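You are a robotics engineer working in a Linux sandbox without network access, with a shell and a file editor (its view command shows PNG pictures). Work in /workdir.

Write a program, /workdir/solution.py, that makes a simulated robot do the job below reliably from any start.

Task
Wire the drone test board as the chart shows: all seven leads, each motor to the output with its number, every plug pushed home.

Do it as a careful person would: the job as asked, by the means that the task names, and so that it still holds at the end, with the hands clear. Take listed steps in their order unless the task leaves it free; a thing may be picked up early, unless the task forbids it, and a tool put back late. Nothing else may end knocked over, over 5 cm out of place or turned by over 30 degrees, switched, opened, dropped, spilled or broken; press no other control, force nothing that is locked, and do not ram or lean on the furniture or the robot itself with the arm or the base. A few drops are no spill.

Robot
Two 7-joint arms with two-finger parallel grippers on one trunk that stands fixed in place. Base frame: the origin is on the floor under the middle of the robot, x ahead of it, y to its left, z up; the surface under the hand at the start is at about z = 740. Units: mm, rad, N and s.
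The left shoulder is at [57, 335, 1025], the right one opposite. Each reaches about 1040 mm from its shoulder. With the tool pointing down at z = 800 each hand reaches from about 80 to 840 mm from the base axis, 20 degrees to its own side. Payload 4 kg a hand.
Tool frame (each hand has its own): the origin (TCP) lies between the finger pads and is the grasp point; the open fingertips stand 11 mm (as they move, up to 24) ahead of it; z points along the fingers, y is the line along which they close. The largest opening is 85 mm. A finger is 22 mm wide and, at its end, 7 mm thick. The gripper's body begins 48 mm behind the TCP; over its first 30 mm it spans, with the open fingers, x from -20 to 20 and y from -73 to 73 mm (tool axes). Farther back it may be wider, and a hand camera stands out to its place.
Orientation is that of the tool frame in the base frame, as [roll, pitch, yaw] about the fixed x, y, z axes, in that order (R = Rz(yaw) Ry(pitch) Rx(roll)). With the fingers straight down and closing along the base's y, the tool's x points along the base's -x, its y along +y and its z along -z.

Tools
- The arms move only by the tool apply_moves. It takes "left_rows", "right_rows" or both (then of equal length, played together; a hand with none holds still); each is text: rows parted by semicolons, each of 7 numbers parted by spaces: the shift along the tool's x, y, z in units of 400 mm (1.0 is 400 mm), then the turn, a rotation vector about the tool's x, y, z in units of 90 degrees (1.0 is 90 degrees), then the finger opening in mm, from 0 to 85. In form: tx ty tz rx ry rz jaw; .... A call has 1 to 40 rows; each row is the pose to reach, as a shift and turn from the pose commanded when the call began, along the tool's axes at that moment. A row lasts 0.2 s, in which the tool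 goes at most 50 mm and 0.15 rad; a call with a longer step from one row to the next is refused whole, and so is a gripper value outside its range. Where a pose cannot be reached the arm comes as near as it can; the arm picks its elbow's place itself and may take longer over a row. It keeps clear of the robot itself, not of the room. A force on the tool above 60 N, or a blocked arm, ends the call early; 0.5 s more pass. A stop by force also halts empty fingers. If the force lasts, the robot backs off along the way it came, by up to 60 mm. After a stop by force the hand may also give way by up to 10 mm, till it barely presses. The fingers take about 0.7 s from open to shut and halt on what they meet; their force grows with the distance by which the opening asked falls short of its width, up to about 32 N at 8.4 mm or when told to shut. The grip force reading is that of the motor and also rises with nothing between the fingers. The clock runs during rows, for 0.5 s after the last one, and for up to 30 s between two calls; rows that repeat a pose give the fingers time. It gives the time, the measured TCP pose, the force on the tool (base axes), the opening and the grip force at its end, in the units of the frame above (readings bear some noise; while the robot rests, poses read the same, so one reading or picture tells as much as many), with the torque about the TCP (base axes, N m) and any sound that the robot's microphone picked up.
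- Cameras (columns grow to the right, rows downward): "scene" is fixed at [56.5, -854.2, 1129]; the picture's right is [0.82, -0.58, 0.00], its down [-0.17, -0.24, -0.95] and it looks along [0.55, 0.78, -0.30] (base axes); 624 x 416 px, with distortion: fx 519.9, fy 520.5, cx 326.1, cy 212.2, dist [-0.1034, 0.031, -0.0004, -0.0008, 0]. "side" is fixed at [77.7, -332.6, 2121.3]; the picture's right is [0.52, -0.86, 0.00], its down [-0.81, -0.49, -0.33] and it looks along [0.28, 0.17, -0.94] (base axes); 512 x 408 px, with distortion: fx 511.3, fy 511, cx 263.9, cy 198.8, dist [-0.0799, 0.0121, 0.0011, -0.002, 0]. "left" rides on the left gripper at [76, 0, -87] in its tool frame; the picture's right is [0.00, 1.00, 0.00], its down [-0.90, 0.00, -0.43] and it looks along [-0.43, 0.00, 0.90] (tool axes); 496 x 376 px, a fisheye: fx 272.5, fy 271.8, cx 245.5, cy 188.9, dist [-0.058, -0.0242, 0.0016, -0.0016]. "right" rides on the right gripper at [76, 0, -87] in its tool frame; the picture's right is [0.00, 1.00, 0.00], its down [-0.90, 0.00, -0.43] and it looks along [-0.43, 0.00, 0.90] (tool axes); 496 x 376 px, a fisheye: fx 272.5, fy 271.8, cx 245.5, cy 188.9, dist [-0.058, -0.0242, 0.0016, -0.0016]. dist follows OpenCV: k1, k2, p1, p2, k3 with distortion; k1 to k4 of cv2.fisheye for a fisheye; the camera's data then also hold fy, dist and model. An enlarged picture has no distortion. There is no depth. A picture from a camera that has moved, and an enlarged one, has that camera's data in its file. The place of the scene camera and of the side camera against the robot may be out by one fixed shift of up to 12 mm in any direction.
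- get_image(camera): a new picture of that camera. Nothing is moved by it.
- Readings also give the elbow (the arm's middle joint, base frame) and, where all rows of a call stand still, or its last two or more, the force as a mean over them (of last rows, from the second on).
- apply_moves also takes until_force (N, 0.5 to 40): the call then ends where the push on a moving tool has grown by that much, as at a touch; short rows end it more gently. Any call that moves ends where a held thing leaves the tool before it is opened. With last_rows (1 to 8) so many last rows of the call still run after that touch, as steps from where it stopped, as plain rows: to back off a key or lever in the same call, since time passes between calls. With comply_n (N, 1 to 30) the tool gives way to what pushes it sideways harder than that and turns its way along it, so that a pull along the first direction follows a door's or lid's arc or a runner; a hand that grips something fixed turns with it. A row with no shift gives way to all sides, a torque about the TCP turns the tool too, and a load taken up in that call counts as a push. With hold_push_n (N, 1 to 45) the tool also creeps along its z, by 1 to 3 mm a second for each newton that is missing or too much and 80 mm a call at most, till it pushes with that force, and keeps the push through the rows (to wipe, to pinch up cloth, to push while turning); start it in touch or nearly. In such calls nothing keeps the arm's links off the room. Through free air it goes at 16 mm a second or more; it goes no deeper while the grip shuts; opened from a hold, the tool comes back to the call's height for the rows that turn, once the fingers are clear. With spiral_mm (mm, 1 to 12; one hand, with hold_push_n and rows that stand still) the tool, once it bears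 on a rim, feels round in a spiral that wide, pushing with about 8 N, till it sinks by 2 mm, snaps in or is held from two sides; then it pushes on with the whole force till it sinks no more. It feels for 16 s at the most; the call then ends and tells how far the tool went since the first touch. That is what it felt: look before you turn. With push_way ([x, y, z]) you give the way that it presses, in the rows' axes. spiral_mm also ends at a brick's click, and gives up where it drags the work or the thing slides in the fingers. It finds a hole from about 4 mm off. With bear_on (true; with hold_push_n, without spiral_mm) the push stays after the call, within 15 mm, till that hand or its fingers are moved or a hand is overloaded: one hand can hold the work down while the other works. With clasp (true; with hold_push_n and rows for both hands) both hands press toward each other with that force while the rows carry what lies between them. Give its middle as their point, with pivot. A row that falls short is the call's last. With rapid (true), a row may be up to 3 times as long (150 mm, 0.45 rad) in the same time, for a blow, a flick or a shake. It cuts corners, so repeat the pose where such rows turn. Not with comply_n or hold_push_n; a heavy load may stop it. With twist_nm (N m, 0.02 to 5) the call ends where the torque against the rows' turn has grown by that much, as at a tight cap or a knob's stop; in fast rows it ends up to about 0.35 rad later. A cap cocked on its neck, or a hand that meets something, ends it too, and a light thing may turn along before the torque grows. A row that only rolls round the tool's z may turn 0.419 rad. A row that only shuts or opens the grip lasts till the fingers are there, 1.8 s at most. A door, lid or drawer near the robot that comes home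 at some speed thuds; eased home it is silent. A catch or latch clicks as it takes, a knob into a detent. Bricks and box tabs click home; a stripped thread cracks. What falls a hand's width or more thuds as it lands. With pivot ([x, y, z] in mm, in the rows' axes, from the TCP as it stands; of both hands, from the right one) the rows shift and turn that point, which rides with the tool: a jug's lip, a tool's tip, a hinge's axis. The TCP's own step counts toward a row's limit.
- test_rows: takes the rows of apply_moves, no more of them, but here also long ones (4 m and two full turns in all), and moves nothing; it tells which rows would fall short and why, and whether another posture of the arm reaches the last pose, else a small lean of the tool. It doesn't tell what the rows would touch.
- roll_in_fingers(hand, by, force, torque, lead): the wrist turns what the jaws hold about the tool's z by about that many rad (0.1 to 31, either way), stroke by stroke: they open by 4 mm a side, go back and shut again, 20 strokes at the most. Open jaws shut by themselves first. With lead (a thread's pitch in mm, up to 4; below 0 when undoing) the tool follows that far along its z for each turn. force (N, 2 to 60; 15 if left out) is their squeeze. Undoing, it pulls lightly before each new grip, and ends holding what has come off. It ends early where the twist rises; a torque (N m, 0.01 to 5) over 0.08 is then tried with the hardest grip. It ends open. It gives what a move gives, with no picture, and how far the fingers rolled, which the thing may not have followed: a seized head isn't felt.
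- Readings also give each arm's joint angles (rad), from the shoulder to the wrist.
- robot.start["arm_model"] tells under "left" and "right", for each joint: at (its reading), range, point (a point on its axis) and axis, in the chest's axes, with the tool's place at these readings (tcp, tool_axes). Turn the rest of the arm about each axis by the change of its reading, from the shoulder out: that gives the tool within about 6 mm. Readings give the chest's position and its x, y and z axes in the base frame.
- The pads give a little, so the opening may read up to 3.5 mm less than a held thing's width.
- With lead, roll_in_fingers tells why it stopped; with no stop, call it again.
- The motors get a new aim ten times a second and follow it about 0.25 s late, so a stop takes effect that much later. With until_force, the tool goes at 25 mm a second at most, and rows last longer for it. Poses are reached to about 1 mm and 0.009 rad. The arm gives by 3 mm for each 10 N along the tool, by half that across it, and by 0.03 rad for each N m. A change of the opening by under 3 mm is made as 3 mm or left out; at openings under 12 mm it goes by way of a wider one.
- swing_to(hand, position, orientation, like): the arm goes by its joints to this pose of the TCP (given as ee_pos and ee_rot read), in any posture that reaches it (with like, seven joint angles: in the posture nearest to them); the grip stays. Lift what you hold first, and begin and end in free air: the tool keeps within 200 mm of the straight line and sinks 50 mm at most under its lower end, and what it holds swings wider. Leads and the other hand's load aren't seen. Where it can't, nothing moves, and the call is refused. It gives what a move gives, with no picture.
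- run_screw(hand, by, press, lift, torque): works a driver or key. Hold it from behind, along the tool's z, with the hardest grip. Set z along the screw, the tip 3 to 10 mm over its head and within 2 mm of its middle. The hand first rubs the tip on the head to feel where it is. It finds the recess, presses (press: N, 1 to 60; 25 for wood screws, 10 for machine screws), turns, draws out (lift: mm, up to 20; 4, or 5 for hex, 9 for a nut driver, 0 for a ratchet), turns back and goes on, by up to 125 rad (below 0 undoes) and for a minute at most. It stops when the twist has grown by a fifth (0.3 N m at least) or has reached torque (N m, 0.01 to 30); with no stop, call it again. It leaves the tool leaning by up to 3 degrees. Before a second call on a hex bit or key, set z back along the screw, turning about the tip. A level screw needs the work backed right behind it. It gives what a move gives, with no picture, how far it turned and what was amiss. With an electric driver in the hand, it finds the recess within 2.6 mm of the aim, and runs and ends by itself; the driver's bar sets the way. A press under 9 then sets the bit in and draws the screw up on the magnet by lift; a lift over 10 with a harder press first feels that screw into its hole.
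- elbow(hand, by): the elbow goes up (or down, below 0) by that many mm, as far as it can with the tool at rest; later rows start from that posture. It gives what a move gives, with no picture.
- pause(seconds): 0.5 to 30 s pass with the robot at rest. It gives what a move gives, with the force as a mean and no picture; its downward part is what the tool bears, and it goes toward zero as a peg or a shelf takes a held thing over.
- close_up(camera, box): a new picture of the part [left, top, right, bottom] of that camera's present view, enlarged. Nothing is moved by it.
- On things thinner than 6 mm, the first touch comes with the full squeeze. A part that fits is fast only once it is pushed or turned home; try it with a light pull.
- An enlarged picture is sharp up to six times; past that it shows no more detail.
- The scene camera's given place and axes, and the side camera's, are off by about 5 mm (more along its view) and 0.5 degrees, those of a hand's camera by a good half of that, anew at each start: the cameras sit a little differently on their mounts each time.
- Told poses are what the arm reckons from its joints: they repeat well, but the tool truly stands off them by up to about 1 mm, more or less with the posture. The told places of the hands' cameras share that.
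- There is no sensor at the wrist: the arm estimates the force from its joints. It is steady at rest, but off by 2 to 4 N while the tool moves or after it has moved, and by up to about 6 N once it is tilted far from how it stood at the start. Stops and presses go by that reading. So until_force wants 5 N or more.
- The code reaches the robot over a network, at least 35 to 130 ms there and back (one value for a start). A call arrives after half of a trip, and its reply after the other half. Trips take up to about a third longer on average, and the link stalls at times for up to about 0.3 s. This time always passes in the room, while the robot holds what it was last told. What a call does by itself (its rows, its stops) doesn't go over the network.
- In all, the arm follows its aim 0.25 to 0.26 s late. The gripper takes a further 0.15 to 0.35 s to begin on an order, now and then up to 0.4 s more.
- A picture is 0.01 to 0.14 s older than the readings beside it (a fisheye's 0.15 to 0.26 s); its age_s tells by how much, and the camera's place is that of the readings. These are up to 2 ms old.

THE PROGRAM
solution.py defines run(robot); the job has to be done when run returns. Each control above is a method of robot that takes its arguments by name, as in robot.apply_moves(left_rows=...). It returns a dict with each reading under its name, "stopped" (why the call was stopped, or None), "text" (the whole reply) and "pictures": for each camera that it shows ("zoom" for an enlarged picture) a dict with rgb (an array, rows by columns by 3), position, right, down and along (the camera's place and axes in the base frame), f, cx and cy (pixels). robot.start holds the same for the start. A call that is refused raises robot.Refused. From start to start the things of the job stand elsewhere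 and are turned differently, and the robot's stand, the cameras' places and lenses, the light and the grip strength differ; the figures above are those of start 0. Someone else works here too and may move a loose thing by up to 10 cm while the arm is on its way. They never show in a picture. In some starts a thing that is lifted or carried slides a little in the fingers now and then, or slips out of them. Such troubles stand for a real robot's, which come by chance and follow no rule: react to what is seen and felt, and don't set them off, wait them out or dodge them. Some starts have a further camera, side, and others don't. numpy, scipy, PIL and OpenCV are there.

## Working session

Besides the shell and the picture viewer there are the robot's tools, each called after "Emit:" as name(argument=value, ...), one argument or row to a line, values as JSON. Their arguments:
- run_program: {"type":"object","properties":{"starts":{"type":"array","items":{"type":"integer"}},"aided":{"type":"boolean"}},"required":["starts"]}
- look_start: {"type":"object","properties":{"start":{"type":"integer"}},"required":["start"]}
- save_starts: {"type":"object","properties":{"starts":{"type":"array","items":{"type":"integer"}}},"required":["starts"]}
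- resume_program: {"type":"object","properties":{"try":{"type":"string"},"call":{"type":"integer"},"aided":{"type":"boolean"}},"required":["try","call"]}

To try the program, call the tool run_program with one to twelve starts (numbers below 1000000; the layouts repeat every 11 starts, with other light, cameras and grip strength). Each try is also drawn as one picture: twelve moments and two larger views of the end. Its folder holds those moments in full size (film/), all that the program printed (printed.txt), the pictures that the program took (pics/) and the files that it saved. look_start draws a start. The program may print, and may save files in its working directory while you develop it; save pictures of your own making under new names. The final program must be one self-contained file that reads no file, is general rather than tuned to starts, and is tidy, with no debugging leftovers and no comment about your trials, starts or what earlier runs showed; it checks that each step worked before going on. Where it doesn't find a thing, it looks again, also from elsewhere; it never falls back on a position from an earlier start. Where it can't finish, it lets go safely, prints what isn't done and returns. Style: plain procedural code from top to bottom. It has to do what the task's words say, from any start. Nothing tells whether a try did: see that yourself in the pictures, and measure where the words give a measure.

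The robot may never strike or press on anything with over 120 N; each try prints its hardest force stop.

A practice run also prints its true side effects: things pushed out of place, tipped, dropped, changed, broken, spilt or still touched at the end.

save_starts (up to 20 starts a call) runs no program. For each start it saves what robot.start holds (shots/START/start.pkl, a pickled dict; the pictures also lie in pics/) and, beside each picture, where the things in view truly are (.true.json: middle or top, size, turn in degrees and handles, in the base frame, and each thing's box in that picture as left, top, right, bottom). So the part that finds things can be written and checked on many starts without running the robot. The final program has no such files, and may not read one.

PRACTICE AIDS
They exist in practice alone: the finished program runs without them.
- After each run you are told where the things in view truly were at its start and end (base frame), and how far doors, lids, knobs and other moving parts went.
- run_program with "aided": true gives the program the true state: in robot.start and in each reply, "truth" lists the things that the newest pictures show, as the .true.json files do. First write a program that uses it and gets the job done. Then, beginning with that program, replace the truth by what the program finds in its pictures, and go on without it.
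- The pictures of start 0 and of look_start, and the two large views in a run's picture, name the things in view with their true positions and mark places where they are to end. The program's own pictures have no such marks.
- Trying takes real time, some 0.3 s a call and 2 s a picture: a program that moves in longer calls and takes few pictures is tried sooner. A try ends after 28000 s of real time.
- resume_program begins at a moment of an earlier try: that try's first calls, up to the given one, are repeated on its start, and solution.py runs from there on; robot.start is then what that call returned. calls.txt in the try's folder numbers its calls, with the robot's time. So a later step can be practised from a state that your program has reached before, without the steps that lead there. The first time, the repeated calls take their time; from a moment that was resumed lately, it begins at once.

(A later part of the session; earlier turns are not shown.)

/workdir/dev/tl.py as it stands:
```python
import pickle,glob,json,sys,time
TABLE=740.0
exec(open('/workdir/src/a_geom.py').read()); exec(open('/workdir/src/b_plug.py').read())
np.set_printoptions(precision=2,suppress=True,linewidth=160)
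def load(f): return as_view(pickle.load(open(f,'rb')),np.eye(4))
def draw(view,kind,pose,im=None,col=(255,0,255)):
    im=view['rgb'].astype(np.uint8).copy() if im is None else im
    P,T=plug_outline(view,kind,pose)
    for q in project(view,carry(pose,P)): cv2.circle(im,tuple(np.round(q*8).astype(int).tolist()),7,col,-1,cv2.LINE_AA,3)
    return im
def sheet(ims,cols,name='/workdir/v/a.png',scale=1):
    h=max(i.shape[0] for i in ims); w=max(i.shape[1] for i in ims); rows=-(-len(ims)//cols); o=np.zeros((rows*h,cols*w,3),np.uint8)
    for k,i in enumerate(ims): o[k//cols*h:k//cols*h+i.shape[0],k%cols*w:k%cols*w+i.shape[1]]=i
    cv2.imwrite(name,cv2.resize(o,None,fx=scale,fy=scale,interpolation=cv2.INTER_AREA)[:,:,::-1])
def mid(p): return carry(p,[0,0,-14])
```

```bash
cd /workdir && cat src/e_task.py
```

```text
# ---------------------------------------------------------------- taking a lead up
# A plug is pushed in from the plugging grip: the fingers on its narrow sides, the tool leaning by LEAN
# from its axis so that the cable passes the gripper and the camera sees the pins. A lying plug can't
# be gripped so; a hanging one can. So one hand lifts the lead and the hands take turns at its hanging end.
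# A hand's grip is None, "flat" (as taken from the table), "good" (the plugging grip) or "poor" (slid).

LEAN = 32.0
PLUGGING_GRIP = inverse(frame([0, 0, -19], turn(Y, -LEAN)) @ frame([0, 0, -13]))
FINGER_REACH = 23.0
STRIP_X = 445.0


def on_board(rig, point):
    return bool(np.all(abs(carry(inverse(rig.board), point)[:2]) < BOARD_HALF))


def lying_plugs(rig, hand, on_edge):
    """What may be plugs of the wanted kind on the table under a hand's camera, as (merit, place) pairs."""
    view = look(rig, hand)
    poses = [lying(rig.kind, view["pose"][:3, 3] + 80 * X, rig.table, a, on_edge) for a in range(0, 360, 12)]
    found = [(score, middle(plug)) for score, plug in search_plug(view, rig.kind, poses, Z, 300, 0.8, cable=22, count=10)]
    note(rig, "survey", view, found=[(round(s, 2), *np.round(p[:2]).tolist()) for s, p in found if s > 0.15])
    return [(score - place[0] / 400 - sum(np.linalg.norm(place - miss) < 25 for miss in rig.misses), place)
            for score, place in found if score > 0.2 and not on_board(rig, place)]


def finger_room(rig, view, plug, width):
    """How much of the table beside a lying plug, where the fingers go, is free."""
    along, across = np.meshgrid(np.arange(-12, 13.0), np.r_[width / 2 + 2:width / 2 + 13, -width / 2 - 12:-width / 2 - 1])
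    points = carry(frame([*middle(plug)[:2], rig.table + 3], turn(Z, heading(plug[:3, 2]))), np.dstack([along, across, 0 * along]))
    return float(np.mean(colour_maps(sample(view["rgb"], project(view, points)), table_tints(view["rgb"]))["table"] > 0.3))


def examine_lying(rig, hand, place):
    """Looks at a place from close by: the plug that lies there and how it may be gripped, or None."""
    kind = rig.kind
    rig.jaw[hand] = 35
    move(rig, {hand: [within_reach(hand, frame([*place[:2], rig.table + 105], DOWN))]}, settle=2)
    view = look(rig, hand, place, 60)
    fits = []
    for on_edge in (False, True):
        poses = [lying(kind, place, rig.table, a, on_edge) for a in range(0, 360, 10)]
        (score, rough), = search_plug(view, kind, poses, Z, 20, 1.6, cable=16)
        spread = [4, 1, 4, 5, 10, 5] if on_edge else [1, 4, 4, 10, 5, 5]
        for start in (spun(rough, a) for a in (-6, 0, 6) if score > 0.15):
            plug, share = fit_plug([view], kind, start, start, spread, (3, 2, 1.2, 0.6, 0.4))
            fits.append((share + 0.5 * score - 0.1 * on_edge, on_edge, plug))
    if not fits:
        note(rig, "nothing", view)
        return None
    merit, on_edge, plug = max(fits, key=lambda fit: fit[0])
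    width = PLUGS[kind]["body"][0 if on_edge else 1]
    room = finger_room(rig, view, plug, width)
    note(rig, "lying", view, kind, plug, merits=np.array([f[0] for f in fits]), edge=on_edge, room=room, band=band_side(view, plug))
    if merit < 0.55 or on_board(rig, middle(plug)):
        return None
    axes = turn(Z, heading(plug[:3, 2]) - 180) @ DOWN
    grasp = frame([*middle(plug)[:2], rig.table + FINGER_REACH + (2 if room > 0.97 else 5.2)], axes)
    if apart(within_reach(hand, grasp), grasp)[0] > 0:
        return None
    return SimpleNamespace(hand=hand, grasp=grasp, width=width,
                           handy=kind != "red" or on_edge or band_side(view, plug) < 0)


def find_lead(rig):
    """A plug of the wanted kind on the table; of a red lead, the end whose band suits the hand-over."""
    seen, second_best = [], None
    for on_edge in (False, True):
        for x, y in ((505, 310), (440, 140), (600, 340), (450, 470)):
            move(rig, {hand: [frame([x, SIDE[hand] * y, 965], DOWN)] for hand in HANDS})
            found = [(merit, place, hand) for hand in HANDS for merit, place in lying_plugs(rig, hand, on_edge)]
            for _, place, _ in sorted(found, key=lambda f: -f[0]):
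                if any(np.linalg.norm(place - other) < 15 for other in seen):
                    continue
                seen.append(place)
                hand = "left" if place[1] > rig.board[1, 3] else "right"
                move(rig, {hand: [within_reach(hand, frame([*place[:2], 965], DOWN))], OTHER[hand]: [rest_pose(OTHER[hand])]}, settle=0)
                plug = examine_lying(rig, hand, place)
                if plug and plug.handy:
                    return plug
                second_best = second_best or plug
                move(rig, {hand: [shifted(tool(rig, hand), 120 * Z)]}, settle=0)
        if second_best:
            hand, place = second_best.hand, second_best.grasp[:3, 3]
            move(rig, {hand: [within_reach(hand, frame([*place[:2], 965], DOWN))], OTHER[hand]: [rest_pose(OTHER[hand])]}, settle=0)
            second_best = examine_lying(rig, hand, place)
            if second_best:
                return second_best
    raise Trouble(f"no {rig.kind} lead is to be seen")


def pick_up(rig):
    """Finds a lead on the table and lifts it by one plug."""
    rig.jaw.update(left=85, right=85)
    plug = find_lead(rig)
    hand, grasp = plug.hand, plug.grasp
    rig.misses.append(grasp[:3, 3] - 20 * Z)
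    rig.jaw[hand] = plug.width + 12
    wrist = np.degrees(joints(rig, hand)[6])
    roll = np.degrees(rotvec(tool(rig, hand)[:3, :3].T @ grasp[:3, :3])[2])
    roll = SIDE[hand] * (wrap(wrist + SIDE[hand] * roll) - wrist)
    halfway = rolled(frame([*grasp[:2, 3], tool(rig, hand)[2, 3] - 20], tool(rig, hand)[:3, :3]), roll)[0]
    move(rig, {hand: [halfway, shifted(grasp, 40 * Z), shifted(grasp, 16 * Z)]})
    move(rig, {hand: [grasp]}, step=8, until_force=8)
    if abs(set_jaw(rig, hand, 0) - plug.width) > 3.5:
        set_jaw(rig, hand, plug.width + 12)
        raise Trouble("the fingers missed the plug")
    rig.misses.pop()
    rig.grip[hand] = "flat"
    along_cable = -grasp[:3, 0] * [1, 1, 0]
    move(rig, {hand: [within_reach(hand, shifted(grasp, rise * Z + run * along_cable))
                      for rise, run in ((40, 0), (170, 60), (325, 70))]}, step=35, settle=0)
    bring_round(rig, hand)


def bring_round(rig, hand):
    """Carries a lifted lead round the board's corner, turning its hanging end toward the other hand."""
    corner = [STRIP_X + 5, SIDE[hand] * 390, rig.table + 350]
    if abs(wrap(heading(-tool(rig, hand)[:3, 0]))) > 45:
        move(rig, {hand: [frame(corner, tool(rig, hand)[:3, :3])]}, settle=0)
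        unwind(rig, hand)
    move(rig, {hand: [frame(corner, facing(hand))]}, settle=0)


# ---------------------------------------------------------------- handing it over

def facing(hand):
    """The axes of a hanging plug that this hand can take from its own side."""
    return turn(Z, -SIDE[hand] * 90) @ DOWN


def hanging_place(rig, hand):
    return np.array([STRIP_X, SIDE[hand] * 30, rig.table + 90])


def showing_pose(rig, hand, twist=0.0):
    """Where a hand holds its plug so that the lead's other plug hangs in front of the board, twisted so far."""
    if rig.grip[hand] == "flat":
        pose = frame([0, SIDE[hand] * 100, 255], facing(hand))
    else:
        way = turn(Z, -SIDE[hand] * 28) @ X
        axes = turn(np.cross(Z, way), 85) @ turn(Z, SIDE[hand] * 85) @ DOWN @ turn(Y, 180)
        pose = plug_at(78 * way + 240 * Z, axes) @ inverse(PLUGGING_GRIP)
    return frame(hanging_place(rig, OTHER[hand]), turn(Z, twist)) @ pose


def grasp_pose(plug, back=0.0):
    return plug @ inverse(PLUGGING_GRIP) @ frame([0, 0, -back])


def spot_hanging(view, expected, kind, radius):
    """The rough pose of a plug that hangs near an expected one, or None."""
    (score, rough), = search_plug(view, kind, [spun(expected, a) for a in range(-60, 91, 30)], Z, radius, 1.4)
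    return plug_at(middle(rough), expected[:3, :3]) if score > 0.12 else None


def watch_hanging(rig, hand, expected):
    """Waits till the hanging plug has stopped swinging; gives a view of it and its rough pose."""
    seconds, misses = 6.0, 0
    for _ in range(8):
        wait(rig, seconds)
        views = []
        for _ in range(3):
            views.append(look(rig, hand, middle(expected), 66))
            time.sleep(0.2)
        spots = [spot_hanging(view, expected, rig.kind, 60) for view in views]
        if any(spot is None for spot in spots):
            note(rig, "miss", views[0], rig.kind, expected)
            seconds, misses = 3.0, misses + 1
            if misses > 2:
                break
            continue
        swing = np.linalg.norm(np.ptp([middle(spot) for spot in spots], axis=0))
        note(rig, "hanging", views[2], rig.kind, spots[2], swing=swing)
        if swing < 2.5:
            return views[2], spots[2]
        seconds = float(np.clip(3 * np.log(swing / 1.5), 1, 8))
    raise Trouble("the hanging plug is not to be made out")


def locate_hanging(rig, hand, expected):
    """The pose of the hanging plug from views from two sides, and these views."""
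    kind = rig.kind
    view, rough = watch_hanging(rig, hand, expected)
    move(rig, {hand: [grasp_pose(spun(rough, SIDE[hand] * 28), 72)]}, settle=2)
    views = [view, look(rig, hand, middle(rough), 42)]
    second = spot_hanging(views[1], rough, kind, 20)
    centre = middle(rough) if second is None else crossing(views, [middle(rough), middle(second)])
    starts = [spun(plug_at(centre + lift * Z, rough[:3, :3]), a) for a in range(-60, 91, 30) for lift in (0, 3)]
    plug, share = max((fit_plug(views, kind, start, start, [4, 4, 4, 3, 3, 15], (3, 2, 1.2, 0.6)) for start in starts),
                      key=lambda fit: fit[1])
    band = sum(band_side(view, plug) for view in views)
    note(rig, "second", views[1], kind, plug, share=share, band=band)
    if share < 0.35:
        raise Trouble("the hanging plug's pose is not to be made out")
    if band < 0 if kind == "red" else abs(wrap(turned_away(hand, plug) - 8)) > 90:
        plug = plug @ frame([0, 0, 0], turn(Z, 180))
    return plug, views


def turned_away(hand, plug):
    """By how many degrees a hanging plug is turned from facing a hand toward facing the robot."""
    return SIDE[hand] * wrap(heading(plug[:3, 1]) - heading(facing(hand)[:, 1]))


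def plug_in_hand(rig, hand, view):
    """Measures anew how a hand holds its plug, which may have slid between the pads."""
    at = view["told"] @ inverse(rig.seat[hand])
    rough = search_held(view, rig.kind, at @ rig.held[hand])
    plug, share = fit_plug([view], rig.kind, rough, rough, [0.15, 0.7, 1, 0.5, 0.15, 0.3], (1, 0.7, 0.5, 0.4), held=True)
    note(rig, "held", view, rig.kind, plug, share=share, moved=inverse(at @ rig.held[hand]) @ plug, grip=inverse(at @ PLUGGING_GRIP) @ plug)
    rig.held[hand] = inverse(at) @ plug
    slide = (inverse(PLUGGING_GRIP) @ rig.held[hand])[2, 3]
    rig.grip[hand] = "good" if share > 0.25 and -3.5 < slide < 8 else "poor"


def check_held(rig, hand):
    plug_in_hand(rig, hand, look(rig, hand, middle(tool(rig, hand) @ rig.held[hand]), 30))


def take_hanging(rig, hand):
    """This hand takes the plug that hangs from the other hand, in the plugging grip."""
    holder, twist = OTHER[hand], 0.0
    expected = plug_at(hanging_place(rig, hand), facing(hand))
    rig.jaw[hand] = 60
    for _ in range(3):
        move(rig, {holder: [showing_pose(rig, holder, twist)], hand: [grasp_pose(expected, 85)]}, step=35, ease=5)
        set_elbow(rig, hand)
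        plug, views = locate_hanging(rig, hand, expected)
        away = turned_away(hand, plug)
        if -42 < away < 55:
            break
        twist -= SIDE[hand] * (away - np.clip(away, -25, 40))
        if rig.grip[holder] != "flat" or abs(twist) > 80:
            rig.stuck += 2
            raise Trouble("the hanging plug faces the wrong way")
    else:
        raise Trouble("the hanging plug does not turn round")
    move(rig, {hand: [grasp_pose(plug, 55)]}, settle=2)
    views.append(look(rig, hand, middle(plug), 34))
    plug, share = fit_plug(views, rig.kind, plug, plug, [2, 2, 2, 2, 2, 6])
    note(rig, "closer", views[2], rig.kind, plug, share=share)
    if share < 0.42:
        raise Trouble("the hanging plug's pose is not to be made out")
    move(rig, {hand: [grasp_pose(plug, 25), grasp_pose(plug)]}, step=20)
    grip = inverse(tool(rig, hand)) @ plug
    if abs(set_jaw(rig, hand, 0) - PLUGS[rig.kind]["body"][1]) > 1.2:
        raise Trouble("the fingers missed the hanging plug")
    rig.held[hand] = plug_at(middle(grip) * [1, 0, 1], turn(Y, np.degrees(np.arctan2(grip[0, 2], grip[2, 2]))))
    check_held(rig, hand)


def let_hang(rig, hand):
    """This hand lets its plug go, low down, while the other hand takes over holding the lead up."""
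    holder = OTHER[hand]
    set_elbow(rig, holder, 95)
    goal = showing_pose(rig, holder)
    low = frame([STRIP_X + 5, SIDE[hand] * 140, rig.table + 150], facing(hand))
    move(rig, {holder: [shifted(between(tool(rig, holder), goal, 0.5), 20 * X), goal],
               hand: [shifted(low, [0, SIDE[hand] * 30, 70]), low]})
    set_jaw(rig, hand, 60)
    rig.grip[hand] = None
    move(rig, {hand: [shifted(low, [0, SIDE[hand] * 50, 40])]}, settle=0)


def put_down(rig, hand):
    """Lays the lead that hangs from this hand out on the table, along the front of the board."""
    far, near = (rig.board[1, 3] + SIDE[hand] * y for y in (-140, 150))
    start = shifted(showing_pose(rig, hand), (far - hanging_place(rig, OTHER[hand])[1]) * Y)
    end = frame([STRIP_X, near, rig.table + (30 if rig.grip[hand] == "flat" else 50)], facing(hand))
    move(rig, {hand: [start]}, step=30, ease=5)
    wait(rig, 3)
    move(rig, {hand: [shifted(end, [0, -SIDE[hand] * 100, 130]), end]}, step=25)
    withdraw(rig, hand)


# ---------------------------------------------------------------- plugging in

def over(rig, hand, socket, height):
    """The tool's pose that holds its plug straight over a socket, the tip that high above it."""
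    return shifted(socket, (PLUGS[rig.kind]["nose"] + height) * Z) @ inverse(rig.held[hand])


def side_by_side(rig, hand):
    """The poses through which a hand goes from the hand-over till it stands beside the other, plug down."""
    return [grasp_pose(frame([x, SIDE[hand] * 88, rig.table + z], turn(Z, -SIDE[hand] * degrees) @ DOWN))
            for x, z, degrees in ((460, 170, 90), (475, 200, 45), (510, 210, 0))]


def press(rig, hand, socket):
    """Pushes the held plug straight into a socket, step by step, and eases off; tells whether it snapped home."""
    def tip():
        return carry(tool(rig, hand) @ rig.held[hand], [0, 0, PLUGS[rig.kind]["nose"]])

    def go(goal):
        play(rig, {hand: aim}, {hand: [between(aim, goal, 0.5), goal]})
        return tool(rig, hand) if rig.reading["stopped"] else goal

    move(rig, {hand: [over(rig, hand, socket, 1.5)]}, step=5)
    aim, idle, felt = tool(rig, hand), force(rig, hand), False
    note(rig, "above", tip=tip() - socket[:3, 3])
    shift = (socket[:3, 3] - tip()) * [0.5, 0.5, 1] - 8 * Z
    snaps = rig.sounds.count("snap")
    for _ in range(18):
        tilt = rotvec(socket[:3, :3] @ (tool(rig, hand) @ rig.held[hand])[:3, :3].T)
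        lever = carry(aim @ rig.held[hand], [0, 0, PLUGS[rig.kind]["nose"]])
        aim = go(frame(lever + shift, Rotation.from_rotvec(0.6 * np.clip(tilt, -0.03, 0.03)).as_matrix()) @ frame(-lever) @ aim)
        push = force(rig, hand) - idle
        note(rig, "push", tip=tip() - socket[:3, 3], force=push, tilt=np.degrees(tilt))
        if rig.sounds.count("snap") > snaps or push[2] > 38 or rig.reading["stopped"]:
            break
        if push[2] > 9 and tip()[2] > socket[2, 3] - 3.2 and not felt:
            play(rig, {hand: aim}, {hand: [aim] * 3}, hold_push_n=12, spiral_mm=4,
                 push_way=[float(v) for v in aim[:3, :3].T @ -Z])
            aim, felt, push = tool(rig, hand), True, force(rig, hand) - idle
            note(rig, "spiral", tip=tip() - socket[:3, 3], force=push)
        shift = 0.2 * push * [1, 1, 0] - 4.5 * Z
    go(tool(rig, hand))
    note(rig, "eased", tip=tip() - socket[:3, 3], force=force(rig, hand) - idle, grip=rig.reading[hand + "_finger_force"])
    return rig.sounds.count("snap") > snaps


def push_in(rig, hand, name):
    """Pushes the plug that this hand holds over a socket home, lets it go and draws back."""
    set_elbow(rig, hand, 80)
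    for lean in (0, 4, -4):
        socket = socket_pose(rig.board, name)
        move(rig, {hand: [over(rig, hand, socket, 12)]}, step=25, settle=2)
        view = look(rig, hand, socket[:3, 3] + 25 * Z, 40)
        plug_in_hand(rig, hand, view)
        if rig.grip[hand] != "good":
            raise Trouble("the plug has slid in the fingers")
        seen, share = board_in_view(view, rig.board, [name], np.array([0.6, 1, 0.7, 0.1, 0.1, 0.3]), (1.5, 1, 0.6, 0.4))
        note(rig, "socket", view, name, seen, share=share, off=socket_pose(seen, name)[:3, 3] - socket[:3, 3])
        if share > 0.6:
            socket = socket_pose(seen, name)
        if press(rig, hand, socket @ frame([0, 0, 0], turn(Y, lean))):
            break
    else:
        move(rig, {hand: [over(rig, hand, socket_pose(rig.board, name), 12)]}, step=10)
        rig.grip[hand] = "poor"
        raise Trouble(f"the plug did not snap into {name}")
    rig.seated.add(name)
    rig.grip[hand] = None
    set_jaw(rig, hand, PLUGS[rig.kind]["body"][1] + 14)
    at = tool(rig, hand)
    move(rig, {hand: [at @ frame([0, 0, -45]), shifted(at @ frame([0, 0, -130]), 50 * Z)]}, settle=0)
    move(rig, {hand: [rest_pose(hand)]}, settle=0)
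    note(rig, "seated " + name)


def plug_first(rig, pair):
    """Both hands carry the lead to the board; one waits at the side while the other plugs its end in."""
    move(rig, {hand: side_by_side(rig, hand) for hand in HANDS})
    for hand in HANDS:
        check_held(rig, hand)
        if rig.grip[hand] != "good":
            raise Trouble("a plug has slid in the fingers")
    inner, outer = sorted(pair, key=lambda name: (abs(SOCKETS[name][2]), -SOCKETS[name][1]))
    waiter = "left" if SOCKETS[outer][2] >= 0 else "right"
    hand = OTHER[waiter]
    socket = socket_pose(rig.board, inner)
    aside = shifted(socket, [-25, SIDE[waiter] * 170, 0])
    move(rig, {hand: [over(rig, hand, socket, 150), over(rig, hand, socket, 45)],
               waiter: [over(rig, waiter, aside, 150), over(rig, waiter, aside, 60)]}, settle=0)
    push_in(rig, hand, inner)


def plug_second(rig, hand, name):
    move(rig, {hand: [over(rig, hand, socket_pose(rig.board, name), 45)]}, settle=0)
    push_in(rig, hand, name)


def unplug(rig, name):
    """Pulls a seated plug out in the plugging grip, so that the lead's other end can be taken up again."""
    hand = "left" if SOCKETS[name][2] >= 0 else "right"
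    socket = socket_pose(rig.board, name)
    rig.held[hand] = PLUGGING_GRIP
    rig.jaw[hand] = PLUGS[rig.kind]["body"][1] + 14
    move(rig, {hand: [shifted(grasp_pose(socket, 130), 50 * Z)]}, settle=0)
    set_elbow(rig, hand, 80)
    move(rig, {hand: [grasp_pose(socket, 45), grasp_pose(socket, 15)]}, step=25)
    move(rig, {hand: [grasp_pose(socket)]}, step=8, until_force=12)
    rig.held[hand] = inverse(tool(rig, hand)) @ socket
    if abs(set_jaw(rig, hand, 0) - PLUGS[rig.kind]["body"][1]) > 1.5:
        if opening(rig, hand) < 2:
            rig.seated.discard(name)
        raise Trouble(f"the fingers missed the plug in {name}")
    rig.grip[hand] = "good"
    rig.seated.discard(name)
    move(rig, {hand: [over(rig, hand, socket, 40)]}, step=5)
    check_held(rig, hand)
    raise_lead(rig, hand)


def raise_lead(rig, hand):
    """Lifts the lead that hangs from a plugging grip clear of the board and brings it to the front."""
    at = tool(rig, hand)
    front = grasp_pose(frame([STRIP_X + 20, SIDE[hand] * 40, rig.table + 330], facing(hand)))
    set_elbow(rig, hand, 90)
    move(rig, {hand: [within_reach(hand, shifted(at, (rig.table + 400 - at[2, 3]) * Z)), front]}, step=25, settle=0)
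    set_elbow(rig, hand, 95)


# ---------------------------------------------------------------- the job

def holders(rig):
    """The hands that still hold something; a grip whose opening has changed counts as poor."""
    for hand in HANDS:
        if rig.grip[hand] and opening(rig, hand) < 2:
            rig.grip[hand] = None
        elif rig.grip[hand] == "good" and abs(opening(rig, hand) - PLUGS[rig.kind]["body"][1]) > 1.5:
            rig.grip[hand] = "poor"
    return [hand for hand in HANDS if rig.grip[hand]]


def regroup(rig, pair):
    """After a mishap, brings the hands to where the next step can begin; if stuck, puts the lead down."""
    wait(rig, 1)
    holding = holders(rig)
    for hand in HANDS:
        if hand not in holding:
            withdraw(rig, hand)
    if len(holding) == 2:
        if tool(rig, holding[0])[0, 3] > 490 and tool(rig, holding[1])[0, 3] > 490:
            move(rig, {hand: [shifted(tool(rig, hand), (rig.table + 230 - tool(rig, hand)[2, 3]) * Z),
                              *side_by_side(rig, hand)[::-1]] for hand in HANDS}, step=30)
        if rig.stuck >= 3:
            let_hang(rig, min(holding, key=lambda hand: rig.grip[hand] == "good"))
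            regroup(rig, pair)
    elif holding and rig.seated & set(pair):
        hand, = holding
        move(rig, {hand: [shifted(tool(rig, hand), 30 * Z)]}, step=10)
        if rig.stuck >= 2 or rig.grip[hand] != "good":
            withdraw(rig, hand)
    elif holding:
        hand, = holding
        at = tool(rig, hand)
        if apart(at, showing_pose(rig, hand))[0] > 150 and rig.grip[hand] == "flat":
            move(rig, {hand: [within_reach(hand, shifted(at, (rig.table + 350 - at[2, 3]) * Z))]}, step=25, settle=0)
            bring_round(rig, hand)
        elif apart(at, showing_pose(rig, hand))[1] > 20 and rig.grip[hand] != "flat":
            raise_lead(rig, hand)
        if rig.stuck >= 2:
            put_down(rig, hand)


def next_step(rig, pair):
    """Does what comes next for a lead, by what the hands hold and what is plugged in."""
    holding = holders(rig)
    free = [name for name in pair if name not in rig.seated]
    unfit = [hand for hand in holding if rig.grip[hand] != "good"]
    if len(free) == 1 and unfit:
        raise Trouble("the plug has slid in the fingers")
    if len(free) == 1 and holding:
        plug_second(rig, holding[0], free[0])
    elif len(free) == 1:
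        unplug(rig, next(name for name in pair if name in rig.seated))
    elif not holding:
        pick_up(rig)
    elif len(holding) == 1:
        take_hanging(rig, OTHER[holding[0]])
    elif unfit:
        let_hang(rig, min(unfit, key=lambda hand: rig.grip[hand] != "flat"))
    else:
        plug_first(rig, pair)


def wire_lead(rig, pair):
    """Works at one connection till both plugs are home, or till too much has gone wrong."""
    rig.kind, rig.stuck, rig.misses = SOCKETS[pair[0]][0], 0, []
    mishaps, troubled = 0, False
    while mishaps < 10 and not rig.seated >= set(pair):
        try:
            if troubled:
                regroup(rig, pair)
            troubled = False
            next_step(rig, pair)
            rig.stuck = 0
        except Trouble as trouble:
            print(f"{pair[0]} to {pair[1]}: {str(trouble).split(';')[0]}")
            note(rig, "TROUBLE " + str(trouble), grip=rig.grip)
            mishaps, troubled = mishaps + 1, True
            rig.stuck += 1
    if troubled:
        let_go(rig, pair)


def let_go(rig, pair):
    """Puts down whatever the hands hold and takes them clear."""
    rig.stuck = 3
    for _ in range(2):
        try:
            return regroup(rig, pair)
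        except Trouble as trouble:
            print(f"while letting go: {trouble}")
    for hand in HANDS:
        rig.grip[hand] = None
        set_jaw(rig, hand, 60)


def start_up(robot):
    rig = SimpleNamespace(robot=robot, reading=robot.start, sounds="", seated=set(), board=None, table=740.0,
                          jaw=dict.fromkeys(HANDS, 85), grip=dict.fromkeys(HANDS), held=dict.fromkeys(HANDS),
                          mount=dict.fromkeys(HANDS, np.eye(4)), lens={}, seat={})
    for hand in HANDS:
        rig.lens[hand] = look(rig, hand)
        rig.seat[hand] = inverse(tool(rig, hand)) @ rig.lens[hand]["told"]
    return rig


def run(robot):
    rig = start_up(robot)
    for hand in HANDS:
        take_posture(rig, hand)
    measure_board(rig)
    for pair in CHART:
        wire_lead(rig, pair)
    missing = [f"{a} to {b}" for a, b in CHART if not rig.seated >= {a, b}]
    print("Not done: " + ", ".join(missing) if missing else "All seven leads are plugged in.")
```

```bash
cd /workdir && ls runs | tail -20 && ls runs/018_start4 | head -30 && cat dev/notes.py dev/raw.py && ls dev
```

```text
014_start1
014_start2
014_start3
015_start0
015_start1
015_start2
015_start3
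016_start0
016_start1
016_start2
016_start3
016_start4
016_start5
017_start0
018_start0
018_start1
018_start2
018_start3
018_start4
018_start5
calls.txt
film
film.png
log.txt
n001_survey.pkl
n002_survey.pkl
n003_lying.pkl
n004_hanging.pkl
n005_second.pkl
n006_closer.pkl
n007_held.pkl
n008_hanging.pkl
n009_second.pkl
n010_closer.pkl
n011_held.pkl
n012_held.pkl
n013_held.pkl
n014_held.pkl
n015_socket.pkl
n016_held.pkl
n017_socket.pkl
n018_survey.pkl
n019_survey.pkl
n020_lying.pkl
n021_hanging.pkl
n022_second.pkl
n023_closer.pkl
n024_held.pkl
n025_hanging.pkl
n026_second.pkl
exec(open('/workdir/dev/tl.py').read()); exec(open('/workdir/src/c_board.py').read())
def loadn(f):
    d=pickle.load(open(f,'rb')); d['view']['rgb']=cv2.imdecode(d['view']['rgb'],1).astype(np.float32); return d
def picture(f):
    d=loadn(f); v=d['view']; im=v['rgb'].astype(np.uint8).copy()
    if d['pose'] is not None:
        if d['kind'] in PLUGS: draw(v,d['kind'],d['pose'],im)
        else:
            for q in project(v,carry(d['pose'],socket_outlines([d['kind']])[0])): cv2.circle(im,tuple(np.round(q*8).astype(int).tolist()),7,(0,255,255),-1,cv2.LINE_AA,3)
    cv2.putText(im,f.split('/')[-2][:3]+f.split('/')[-2][9:]+' '+f.split('/')[-1][:-4],(4,18),0,0.6,(255,0,0),2); return im
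if __name__=='__main__':
    cols,scale=int(sys.argv[1]),float(sys.argv[2]); F=[]
    for a in sys.argv[3:]:
        run,ns=a.split(':'); run=run.replace('_','_start')
        for n in ns.split(','): F+=glob.glob('/workdir/runs/%s/n%03d_*.pkl'%(run,int(n)))
    sheet([picture(f) for f in F],cols,scale=scale)
exec(open('/workdir/dev/notes.py').read().split("if __name__")[0])
cols,scale=int(sys.argv[1]),float(sys.argv[2]); F=[]
for a in sys.argv[3:]:
    run,ns=a.split(':'); run=run.replace('_','_start')
    for n in ns.split(','): F+=glob.glob('/workdir/runs/%s/n%03d_*.pkl'%(run,int(n)))
ims=[]
for f in F:
    im=loadn(f)['view']['rgb'].astype(np.uint8).copy(); cv2.putText(im,f.split('/')[-2][:3]+f.split('/')[-2][9:]+' '+f.split('/')[-1][:-4],(4,18),0,0.6,(255,0,0),2); ims.append(im)
sheet(ims,cols,scale=scale)
base.py
base2.py
boardcal.py
bundle.pkl
bundle.py
bundle2.py
col.py
dims.py
dims2.py
exp7.py
k2.py
k3.py
k4.py
k5.py
k6.py
k7.py
kin.py
like.py
mont.py
notes.py
raw.py
src_016
survey.py
t1.py
t2.py
t3.py
t4.py
t5.py
t6.py
t7.py
t8.py
tl.py
tri.py
x1.py
x2.py
x3.py
```

```bash
cd /workdir && for s in 4 5; do echo == $s; cat runs/018_start$s/printed.txt | head -40; grep -n "TROUBLE\|seated" runs/018_start$s/log.txt | cut -c1-220; done
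```

```text
== 4
hub 12 V to computer 12 V: stopped in row 4 (right hand): the held thing left the tool
hub 12 V to computer 12 V: the hanging plug is not to be made out
hub 12 V to computer 12 V: the fingers missed the plug
hub 12 V to computer 12 V: the hanging plug's pose is not to be made out
hub 12 V to computer 12 V: the hanging plug's pose is not to be made out
hub 12 V to computer 12 V: the fingers missed the plug
hub 12 V to computer 12 V: the hanging plug's pose is not to be made out
hub 12 V to computer 12 V: the hanging plug's pose is not to be made out
hub 12 V to computer 12 V: the hanging plug's pose is not to be made out
hub 12 V to computer 12 V: the hanging plug's pose is not to be made out
OUT 2 to MOTOR 2: the fingers missed the plug
OUT 2 to MOTOR 2: the right hand ended 23 mm and 0 degrees short of its goal
OUT 2 to MOTOR 2: the right hand ended 23 mm and 0 degrees short of its goal
OUT 2 to MOTOR 2: the right hand ended 23 mm and 0 degrees short of its goal
OUT 2 to MOTOR 2: the right hand ended 23 mm and 0 degrees short of its goal
OUT 2 to MOTOR 2: the right hand ended 22 mm and 1 degrees short of its goal
OUT 2 to MOTOR 2: the right hand ended 23 mm and 1 degrees short of its goal
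OUT 2 to MOTOR 2: the right hand ended 23 mm and 0 degrees short of its goal
OUT 2 to MOTOR 2: the right hand ended 23 mm and 0 degrees short of its goal
OUT 2 to MOTOR 2: the right hand ended 23 mm and 1 degrees short of its goal
Not done: hub 12 V to computer 12 V, OUT 2 to MOTOR 2
90:t=160.0 c=81 seated OUT 1 
114:t=178.0 c=95 seated MOTOR 1 
180:t=273.0 c=154 seated OUT 3 
204:t=291.0 c=168 seated MOTOR 3 
251:t=376.3 c=217 TROUBLE stopped in row 4 (right hand): the held thing left the tool; the commanded pose is now the measured one grip={'left': 'good', 'right': 'good'}
266:t=411.3 c=237 TROUBLE the hanging plug is not to be made out grip={'left': 'good', 'right': None}
287:t=454.9 c=257 TROUBLE the fingers missed the plug grip={'left': None, 'right': None}
315:t=508.9 c=286 TROUBLE the hanging plug's pose is not to be made out grip={'left': None, 'right': 'flat'}
325:t=530.5 c=297 TROUBLE the hanging plug's pose is not to be made out grip={'left': None, 'right': 'flat'}
346:t=572.1 c=317 TROUBLE the fingers missed the plug grip={'left': None, 'right': None}
375:t=627.5 c=347 TROUBLE the hanging plug's pose is not to be made out grip={'left': None, 'right': 'flat'}
384:t=647.7 c=357 TROUBLE the hanging plug's pose is not to be made out grip={'left': None, 'right': 'flat'}
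416:t=713.4 c=390 TROUBLE the hanging plug's pose is not to be made out grip={'left': None, 'right': 'flat'}
425:t=733.7 c=400 TROUBLE the hanging plug's pose is not to be made out grip={'left': None, 'right': 'flat'}
504:t=862.3 c=469 seated OUT 4 
526:t=879.3 c=482 seated MOTOR 4 
539:t=892.4 c=492 TROUBLE the fingers missed the plug grip={'left': None, 'right': None}
553:t=909.7 c=504 TROUBLE the right hand ended 23 mm and 0 degrees short of its goal grip={'left': None, 'right': None}
566:t=925.7 c=515 TROUBLE the right hand ended 23 mm and 0 degrees short of its goal grip={'left': None, 'right': None}
579:t=941.1 c=526 TROUBLE the right hand ended 23 mm and 0 degrees short of its goal grip={'left': None, 'right': None}
592:t=957.1 c=537 TROUBLE the right hand ended 23 mm and 0 degrees short of its goal grip={'left': None, 'right': None}
605:t=972.9 c=548 TROUBLE the right hand ended 22 mm and 1 degrees short of its goal grip={'left': None, 'right': None}
618:t=988.6 c=559 TROUBLE the right hand ended 23 mm and 1 degrees short of its goal grip={'left': None, 'right': None}
631:t=1004.5 c=570 TROUBLE the right hand ended 23 mm and 0 degrees short of its goal grip={'left': None, 'right': None}
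644:t=1020.0 c=581 TROUBLE the right hand ended 23 mm and 0 degrees short of its goal grip={'left': None, 'right': None}
657:t=1035.6 c=592 TROUBLE the right hand ended 23 mm and 1 degrees short of its goal grip={'left': None, 'right': None}
727:t=1148.8 c=653 seated USB 
753:t=1179.1 c=667 seated CAMERA 
817:t=1272.8 c=725 seated LAN 
839:t=1290.6 c=738 seated SCANNER 
== 5
OUT 3 to MOTOR 3: stopped in row 28 (left hand): the held thing left the tool
OUT 3 to MOTOR 3: the hanging plug's pose is not to be made out
OUT 2 to MOTOR 2: the left hand ended 22 mm and 1 degrees short of its goal
OUT 2 to MOTOR 2: the left hand ended 20 mm and 0 degrees short of its goal
OUT 2 to MOTOR 2: the left hand ended 23 mm and 0 degrees short of its goal
OUT 2 to MOTOR 2: the left hand ended 22 mm and 1 degrees short of its goal
OUT 2 to MOTOR 2: the left hand ended 22 mm and 0 degrees short of its goal
OUT 2 to MOTOR 2: the left hand ended 22 mm and 0 degrees short of its goal
OUT 2 to MOTOR 2: the left hand ended 13 mm and 0 degrees short of its goal
OUT 2 to MOTOR 2: the left hand ended 22 mm and 0 degrees short of its goal
OUT 2 to MOTOR 2: the left hand ended 14 mm and 1 degrees short of its goal
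OUT 2 to MOTOR 2: the left hand ended 43 mm and 2 degrees short of its goal
while letting go: the left hand ended 21 mm and 2 degrees short of its goal
Not done: OUT 2 to MOTOR 2
86:t=158.4 c=83 seated OUT 1 
116:t=192.0 c=99 seated MOTOR 1 
158:t=271.7 c=145 TROUBLE stopped in row 28 (left hand): the held thing left the tool; the commanded pose is now the measured one grip={'left': 'good', 'right': 'good'}
171:t=300.9 c=159 TROUBLE the hanging plug's pose is not to be made out grip={'left': None, 'right': 'good'}
251:t=432.1 c=228 seated OUT 3 
275:t=451.8 c=242 seated MOTOR 3 
337:t=546.0 c=299 seated hub 12 V 
359:t=564.3 c=312 seated computer 12 V 
427:t=670.8 c=375 seated OUT 4 
455:t=698.7 c=390 seated MOTOR 4 
467:t=711.8 c=400 TROUBLE the left hand ended 22 mm and 1 degrees short of its goal grip={'left': None, 'right': None}
483:t=731.2 c=414 TROUBLE the left hand ended 20 mm and 0 degrees short of its goal grip={'left': None, 'right': None}
499:t=750.2 c=428 TROUBLE the left hand ended 23 mm and 0 degrees short of its goal grip={'left': None, 'right': None}
515:t=769.5 c=442 TROUBLE the left hand ended 22 mm and 1 degrees short of its goal grip={'left': None, 'right': None}
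531:t=788.5 c=456 TROUBLE the left hand ended 22 mm and 0 degrees short of its goal grip={'left': None, 'right': None}
551:t=816.5 c=474 TROUBLE the left hand ended 22 mm and 0 degrees short of its goal grip={'left': None, 'right': None}
567:t=836.4 c=488 TROUBLE the left hand ended 13 mm and 0 degrees short of its goal grip={'left': None, 'right': None}
583:t=854.7 c=502 TROUBLE the left hand ended 22 mm and 0 degrees short of its goal grip={'left': None, 'right': None}
603:t=883.7 c=520 TROUBLE the left hand ended 14 mm and 1 degrees short of its goal grip={'left': None, 'right': None}
623:t=911.2 c=538 TROUBLE the left hand ended 43 mm and 2 degrees short of its goal grip={'left': None, 'right': None}
691:t=1015.5 c=601 seated USB 
711:t=1031.4 c=613 seated CAMERA 
773:t=1126.3 c=670 seated LAN 
797:t=1144.6 c=684 seated SCANNER 
```

```bash
cd /workdir && sed -n 526,556p runs/018_start4/log.txt | cut -c1-330; echo; sed -n 455,486p runs/018_start5/log.txt | cut -c1-330
```

```text
t=879.3 c=482 seated MOTOR 4 
  c483 t=881.1 apply  l [505.2 310.  965. ] q=[ 1.6 -2.  -1.7 -1. ] sw=83 F=[0.3, 0.4, -0.6] w=85.0 | r [ 505.1 -310.1  965.1] q=[ 1.6 -2.  -1.7 -1. ] sw=82 F=[0.4, 0.8, -0.9] w=85.0
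n099 t=881.1 c=484 survey None found=[(0.17, 704.0, 30.0)]
n100 t=881.1 c=485 survey None found=[(0.44, 506.0, -270.0), (0.39, 784.0, -346.0), (0.15, 569.0, -159.0)]
  c486 t=883.5 apply  l [505.2 310.  965. ] q=[ 1.6 -2.  -1.7 -1. ] sw=83 F=[0.4, 0.4, -0.6] w=85.0 | r [ 506.7 -270.   964.9] q=[ 1.6 -2.  -1.7 -1.1] sw=81 F=[0.8, 0.4, -1.0] w=85.0
  c487 t=885.5 apply  r [ 506.1 -269.2  844.9] q=[ 1.8 -1.9 -1.6 -1.2] sw=81 F=[0.3, -0.4, -0.8] w=35.1
n101 t=885.5 c=488 lying red at [ 508.8 -268.4  744. ] axis [-0.96  0.28  0.04] yaw -16 TRUE [ 1.  -1.   0.6] tilt 90/88 merits=[0.87 0.85 0.85 0.37 0.36 0.36] edge=False room=0.84 band=-0.94
  c489 t=887.9 apply  r [ 509.  -269.1  784.3] q=[ 1.8 -1.8 -1.4 -1.5] sw=78 F=[0.5, 1.1, -0.5] w=32.0
  c490 t=889.5 apply {'until_force': 8} r [ 509.  -267.8  773.1] q=[ 1.8 -1.8 -1.4 -1.5] sw=79 F=[-0.3, 0.8, 0.7] w=32.0
     >> stopped in row 5 (right hand): the force on the tool changed by as much as was asked; the commanded pose now lies on the row's line, as far along as the tool got
  c491 t=891.3 apply  r [ 509.2 -268.   774.4] q=[ 1.8 -1.8 -1.4 -1.5] sw=79 F=[0.3, 1.6, 0.2] w=0.0
     >> stopped in row 1 (right hand): the held thing left the tool; the commanded pose is now the measured one
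  c492 t=892.4 apply  r [ 509.2 -268.1  774.4] q=[ 1.8 -1.8 -1.4 -1.5] sw=79 F=[2.1, 0.5, -0.9] w=32.8
t=892.4 c=492 TROUBLE the fingers missed the plug grip={'left': None, 'right': None}
  c493 t=894.0 pause {'seconds': 1} 
  c494 t=895.1 apply  l [505.2 309.9 965. ] q=[ 1.6 -2.  -1.7 -1. ] sw=83 F=[0.0, 0.6, -0.8] w=85.0
  c495 t=896.4 apply  r [ 509.2 -268.   774.4] q=[ 1.8 -1.8 -1.4 -1.5] sw=79 F=[2.2, 0.5, -1.0] w=35.9
  c496 t=898.4 apply  r [ 508.9 -267.7  990.3] q=[ 1.5 -2.1 -1.7 -1.3] sw=79 F=[1.0, 0.5, -1.3] w=35.9
  c497 t=900.0 apply  r [ 505.2 -310.6  964.5] q=[ 1.6 -2.  -1.7 -1. ] sw=82 F=[0.5, 2.3, -0.5] w=35.9
  c498 t=901.8 apply  l [505.2 310.  965. ] q=[ 1.6 -2.  -1.7 -1. ] sw=83 F=[-0.1, 0.5, -0.9] w=85.0 | r [ 504.8 -309.5  965.5] q=[ 1.6 -2.  -1.7 -1. ] sw=82 F=[0.6, 0.4, -1.1] w=85.0
n102 t=901.8 c=499 survey None found=[(0.17, 704.0, 30.0)]
n103 t=901.8 c=500 survey None found=[(0.45, 504.0, -285.0), (0.38, 785.0, -347.0), (0.15, 569.0, -160.0)]
  c501 t=905.1 apply  l [505.2 310.  965. ] q=[ 1.6 -2.  -1.7 -1. ] sw=83 F=[-0.1, 0.6, -1.0] w=85.0 | r [ 729.6 -345.5  964.5] q=[ 0.5 -1.8 -1.9 -0.3] sw=81 F=[-0.9, 0.4, -0.6] w=85.0
  c502 t=907.1 apply  r [ 763.8 -346.7  845.8] q=[ 0.4 -1.8 -1.7 -0.2] sw=81 F=[-0.4, 0.3, -0.8] w=35.1
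n104 t=907.1 c=503 lying red at [ 783.8 -346.1  745.2] axis [ 0.96 -0.27 -0.01] yaw -196 TRUE [-0.2  0.5  0.4] tilt 90/89 merits=[1.09 1.09 1.09 0.52 0.52 0.33] edge=False room=1.0 band=1.03
  c504 t=909.7 apply  r [ 761.6 -346.4  942.9] q=[ 0.  -1.8 -1.9 -0. ] sw=91 F=[-1.0, 0.8, -0.7] w=35.1
     >> right hand out of reach, approached as far as the arm can: row 4 (row 4: joint 4 at its end (1 is at the shoulder); short by 10.0 mm and 0.0 rad)
t=909.7 c=504 TROUBLE the right hand ended 23 mm and 0 degrees short of its goal grip={'left': None, 'right': None}
  c505 t=911.3 pause {'seconds': 1} 
  c506 t=912.5 apply  l [503.9 310.5 964.9] q=[ 1.6 -2.  -1.7 -1. ] sw=82 F=[1.3, -0.3, -0.4] w=85.0
  c507 t=914.0 apply  r [ 717.4 -345.9 1002.9] q=[ 0.5 -1.9 -1.9 -0.3] sw=80 F=[0.4, 0.6, -1.9] w=35.1

t=698.7 c=390 seated MOTOR 4 
  c391 t=700.6 apply  l [504.6 310.  964.9] q=[ 1.6 -2.1 -1.7 -1. ] sw=81 F=[1.4, -1.5, -1.4] w=85.2 | r [ 505.4 -309.4  965.1] q=[ 1.6 -2.  -1.8 -1. ] sw=83 F=[-0.4, 0.2, -0.1] w=85.2
n085 t=700.6 c=392 survey None found=[(0.18, 707.0, 31.0)]
n086 t=700.6 c=393 survey None found=[(0.15, 570.0, -159.0)]
  c394 t=704.1 apply  l [440.4 140.3 964.5] q=[ 1.7 -2.1 -1.6 -1.4] sw=72 F=[1.3, -2.0, -0.4] w=85.2 | r [ 440.2 -139.7  964.8] q=[ 1.7 -2.1 -1.6 -1.4] sw=75 F=[0.3, -1.0, -0.1] w=85.2
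n087 t=704.1 c=395 survey None found=[(0.21, 718.0, 66.0), (0.16, 715.0, -17.0)]
n088 t=704.1 c=396 survey None found=[(0.21, 719.0, -188.0), (0.2, 587.0, -186.0), (0.15, 715.0, -103.0)]
  c397 t=707.6 apply  l [679.5  80.5 963.1] q=[ 0.5 -1.9 -1.8 -0.7] sw=79 F=[1.3, -1.2, 0.2] w=85.2 | r [ 505.1 -310.3  964.6] q=[ 1.6 -2.  -1.8 -1. ] sw=83 F=[-0.9, 0.2, -0.7] w=85.2
  c398 t=709.5 apply  l [711.8  68.8 846.3] q=[ 0.4 -1.8 -1.7 -0.6] sw=78 F=[0.2, -1.1, 1.0] w=35.6
n089 t=709.5 c=399 nothing None 
  c400 t=711.8 apply  l [709.6  68.7 944.3] q=[ 0.  -1.8 -1.9 -0.4] sw=93 F=[1.5, -2.0, -2.1] w=35.6
     >> left hand out of reach, approached as far as the arm can: row 4 (row 4: joint 4 at its end (1 is at the shoulder); short by 9.0 mm and 0.0 rad)
t=711.8 c=400 TROUBLE the left hand ended 22 mm and 1 degrees short of its goal grip={'left': None, 'right': None}
  c401 t=713.4 pause {'seconds': 1} 
  c402 t=714.7 apply  l [ 666.9   87.  1003.9] q=[ 0.5 -1.9 -1.9 -0.7] sw=78 F=[1.0, -0.7, -0.7] w=35.6
  c403 t=717.1 apply  l [504.9 309.4 965.2] q=[ 1.6 -2.1 -1.7 -1. ] sw=76 F=[2.6, -2.2, -0.3] w=35.6
  c404 t=718.3 apply  r [ 505.  -310.   964.8] q=[ 1.6 -2.  -1.7 -1. ] sw=83 F=[-1.0, 0.2, -0.7] w=85.2
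  c405 t=719.7 apply  l [504.7 309.7 964.8] q=[ 1.6 -2.1 -1.7 -1. ] sw=76 F=[1.4, -1.2, -0.7] w=85.2 | r [ 505.1 -310.   964.7] q=[ 1.6 -2.  -1.8 -1. ] sw=84 F=[-0.9, 0.0, -0.5] w=85.2
n090 t=719.7 c=406 survey None found=[(0.18, 706.0, 32.0)]
n091 t=719.7 c=407 survey None found=[(0.16, 570.0, -160.0)]
  c408 t=723.2 apply  l [439.3 140.5 965.8] q=[ 1.7 -2.2 -1.6 -1.4] sw=69 F=[1.0, 0.0, -2.1] w=85.2 | r [ 439.4 -140.6  965.7] q=[ 1.7 -2.1 -1.6 -1.4] sw=75 F=[0.1, -0.6, -0.3] w=85.2
n092 t=723.2 c=409 survey None found=[(0.21, 718.0, 65.0), (0.16, 715.0, -17.0)]
n093 t=723.2 c=410 survey None found=[(0.2, 718.0, -188.0), (0.18, 588.0, -187.0), (0.15, 715.0, -102.0)]
  c411 t=726.8 apply  l [679.5  79.1 964.3] q=[ 0.5 -1.9 -1.8 -0.7] sw=76 F=[1.7, -1.8, -0.4] w=85.2 | r [ 505.9 -309.8  964.6] q=[ 1.6 -2.  -1.8 -1. ] sw=83 F=[0.1, 1.0, -0.9] w=85.2
  c412 t=728.8 apply  l [711.2  69.5 845.4] q=[ 0.5 -1.9 -1.7 -0.7] sw=75 F=[0.0, 0.6, 0.8] w=35.2
n094 t=728.8 c=413 nothing None 
  c414 t=731.2 apply  l [709.9  69.4 945.4] q=[ 0.  -1.8 -1.9 -0.4] sw=97 F=[1.0, -1.9, -0.4] w=35.6
     >> left hand out of reach, approached as far as the arm can: row 4 (row 4: joint 4 at its end (1 is at the shoulder); short by 7.0 mm and 0.0 rad)
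t=731.2 c=414 TROUBLE the left hand ended 20 mm and 0 degrees short of its goal grip={'left': None, 'right': None}
  c415 t=732.8 pause {'seconds': 1} 
  c416 t=734.2 apply  l [ 667.3   88.1 1005.1] q=[ 0.5 -1.9 -1.9 -0.7] sw=75 F=[1.5, -2.2, 0.5] w=35.6
  c417 t=736.5 apply  l [504.3 310.  965.4] q=[ 1.6 -2.1 -1.6 -0.9] sw=73 F=[0.7, -2.2, 0.6] w=35.6
```

```bash
cd /workdir && python3 dev/notes.py 3 1.0 018_4:100,101,103 && cat dev/tl.py
```

```text
import pickle,glob,json,sys,time
TABLE=740.0
exec(open('/workdir/src/a_geom.py').read()); exec(open('/workdir/src/b_plug.py').read())
np.set_printoptions(precision=2,suppress=True,linewidth=160)
def load(f): return as_view(pickle.load(open(f,'rb')),np.eye(4))
def draw(view,kind,pose,im=None,col=(255,0,255)):
    im=view['rgb'].astype(np.uint8).copy() if im is None else im
    P,T=plug_outline(view,kind,pose)
    for q in project(view,carry(pose,P)): cv2.circle(im,tuple(np.round(q*8).astype(int).tolist()),7,col,-1,cv2.LINE_AA,3)
    return im
def sheet(ims,cols,name='/workdir/v/a.png',scale=1):
    h=max(i.shape[0] for i in ims); w=max(i.shape[1] for i in ims); rows=-(-len(ims)//cols); o=np.zeros((rows*h,cols*w,3),np.uint8)
    for k,i in enumerate(ims): o[k//cols*h:k//cols*h+i.shape[0],k%cols*w:k%cols*w+i.shape[1]]=i
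    cv2.imwrite(name,cv2.resize(o,None,fx=scale,fy=scale,interpolation=cv2.INTER_AREA)[:,:,::-1])
def mid(p): return carry(p,[0,0,-14])
```

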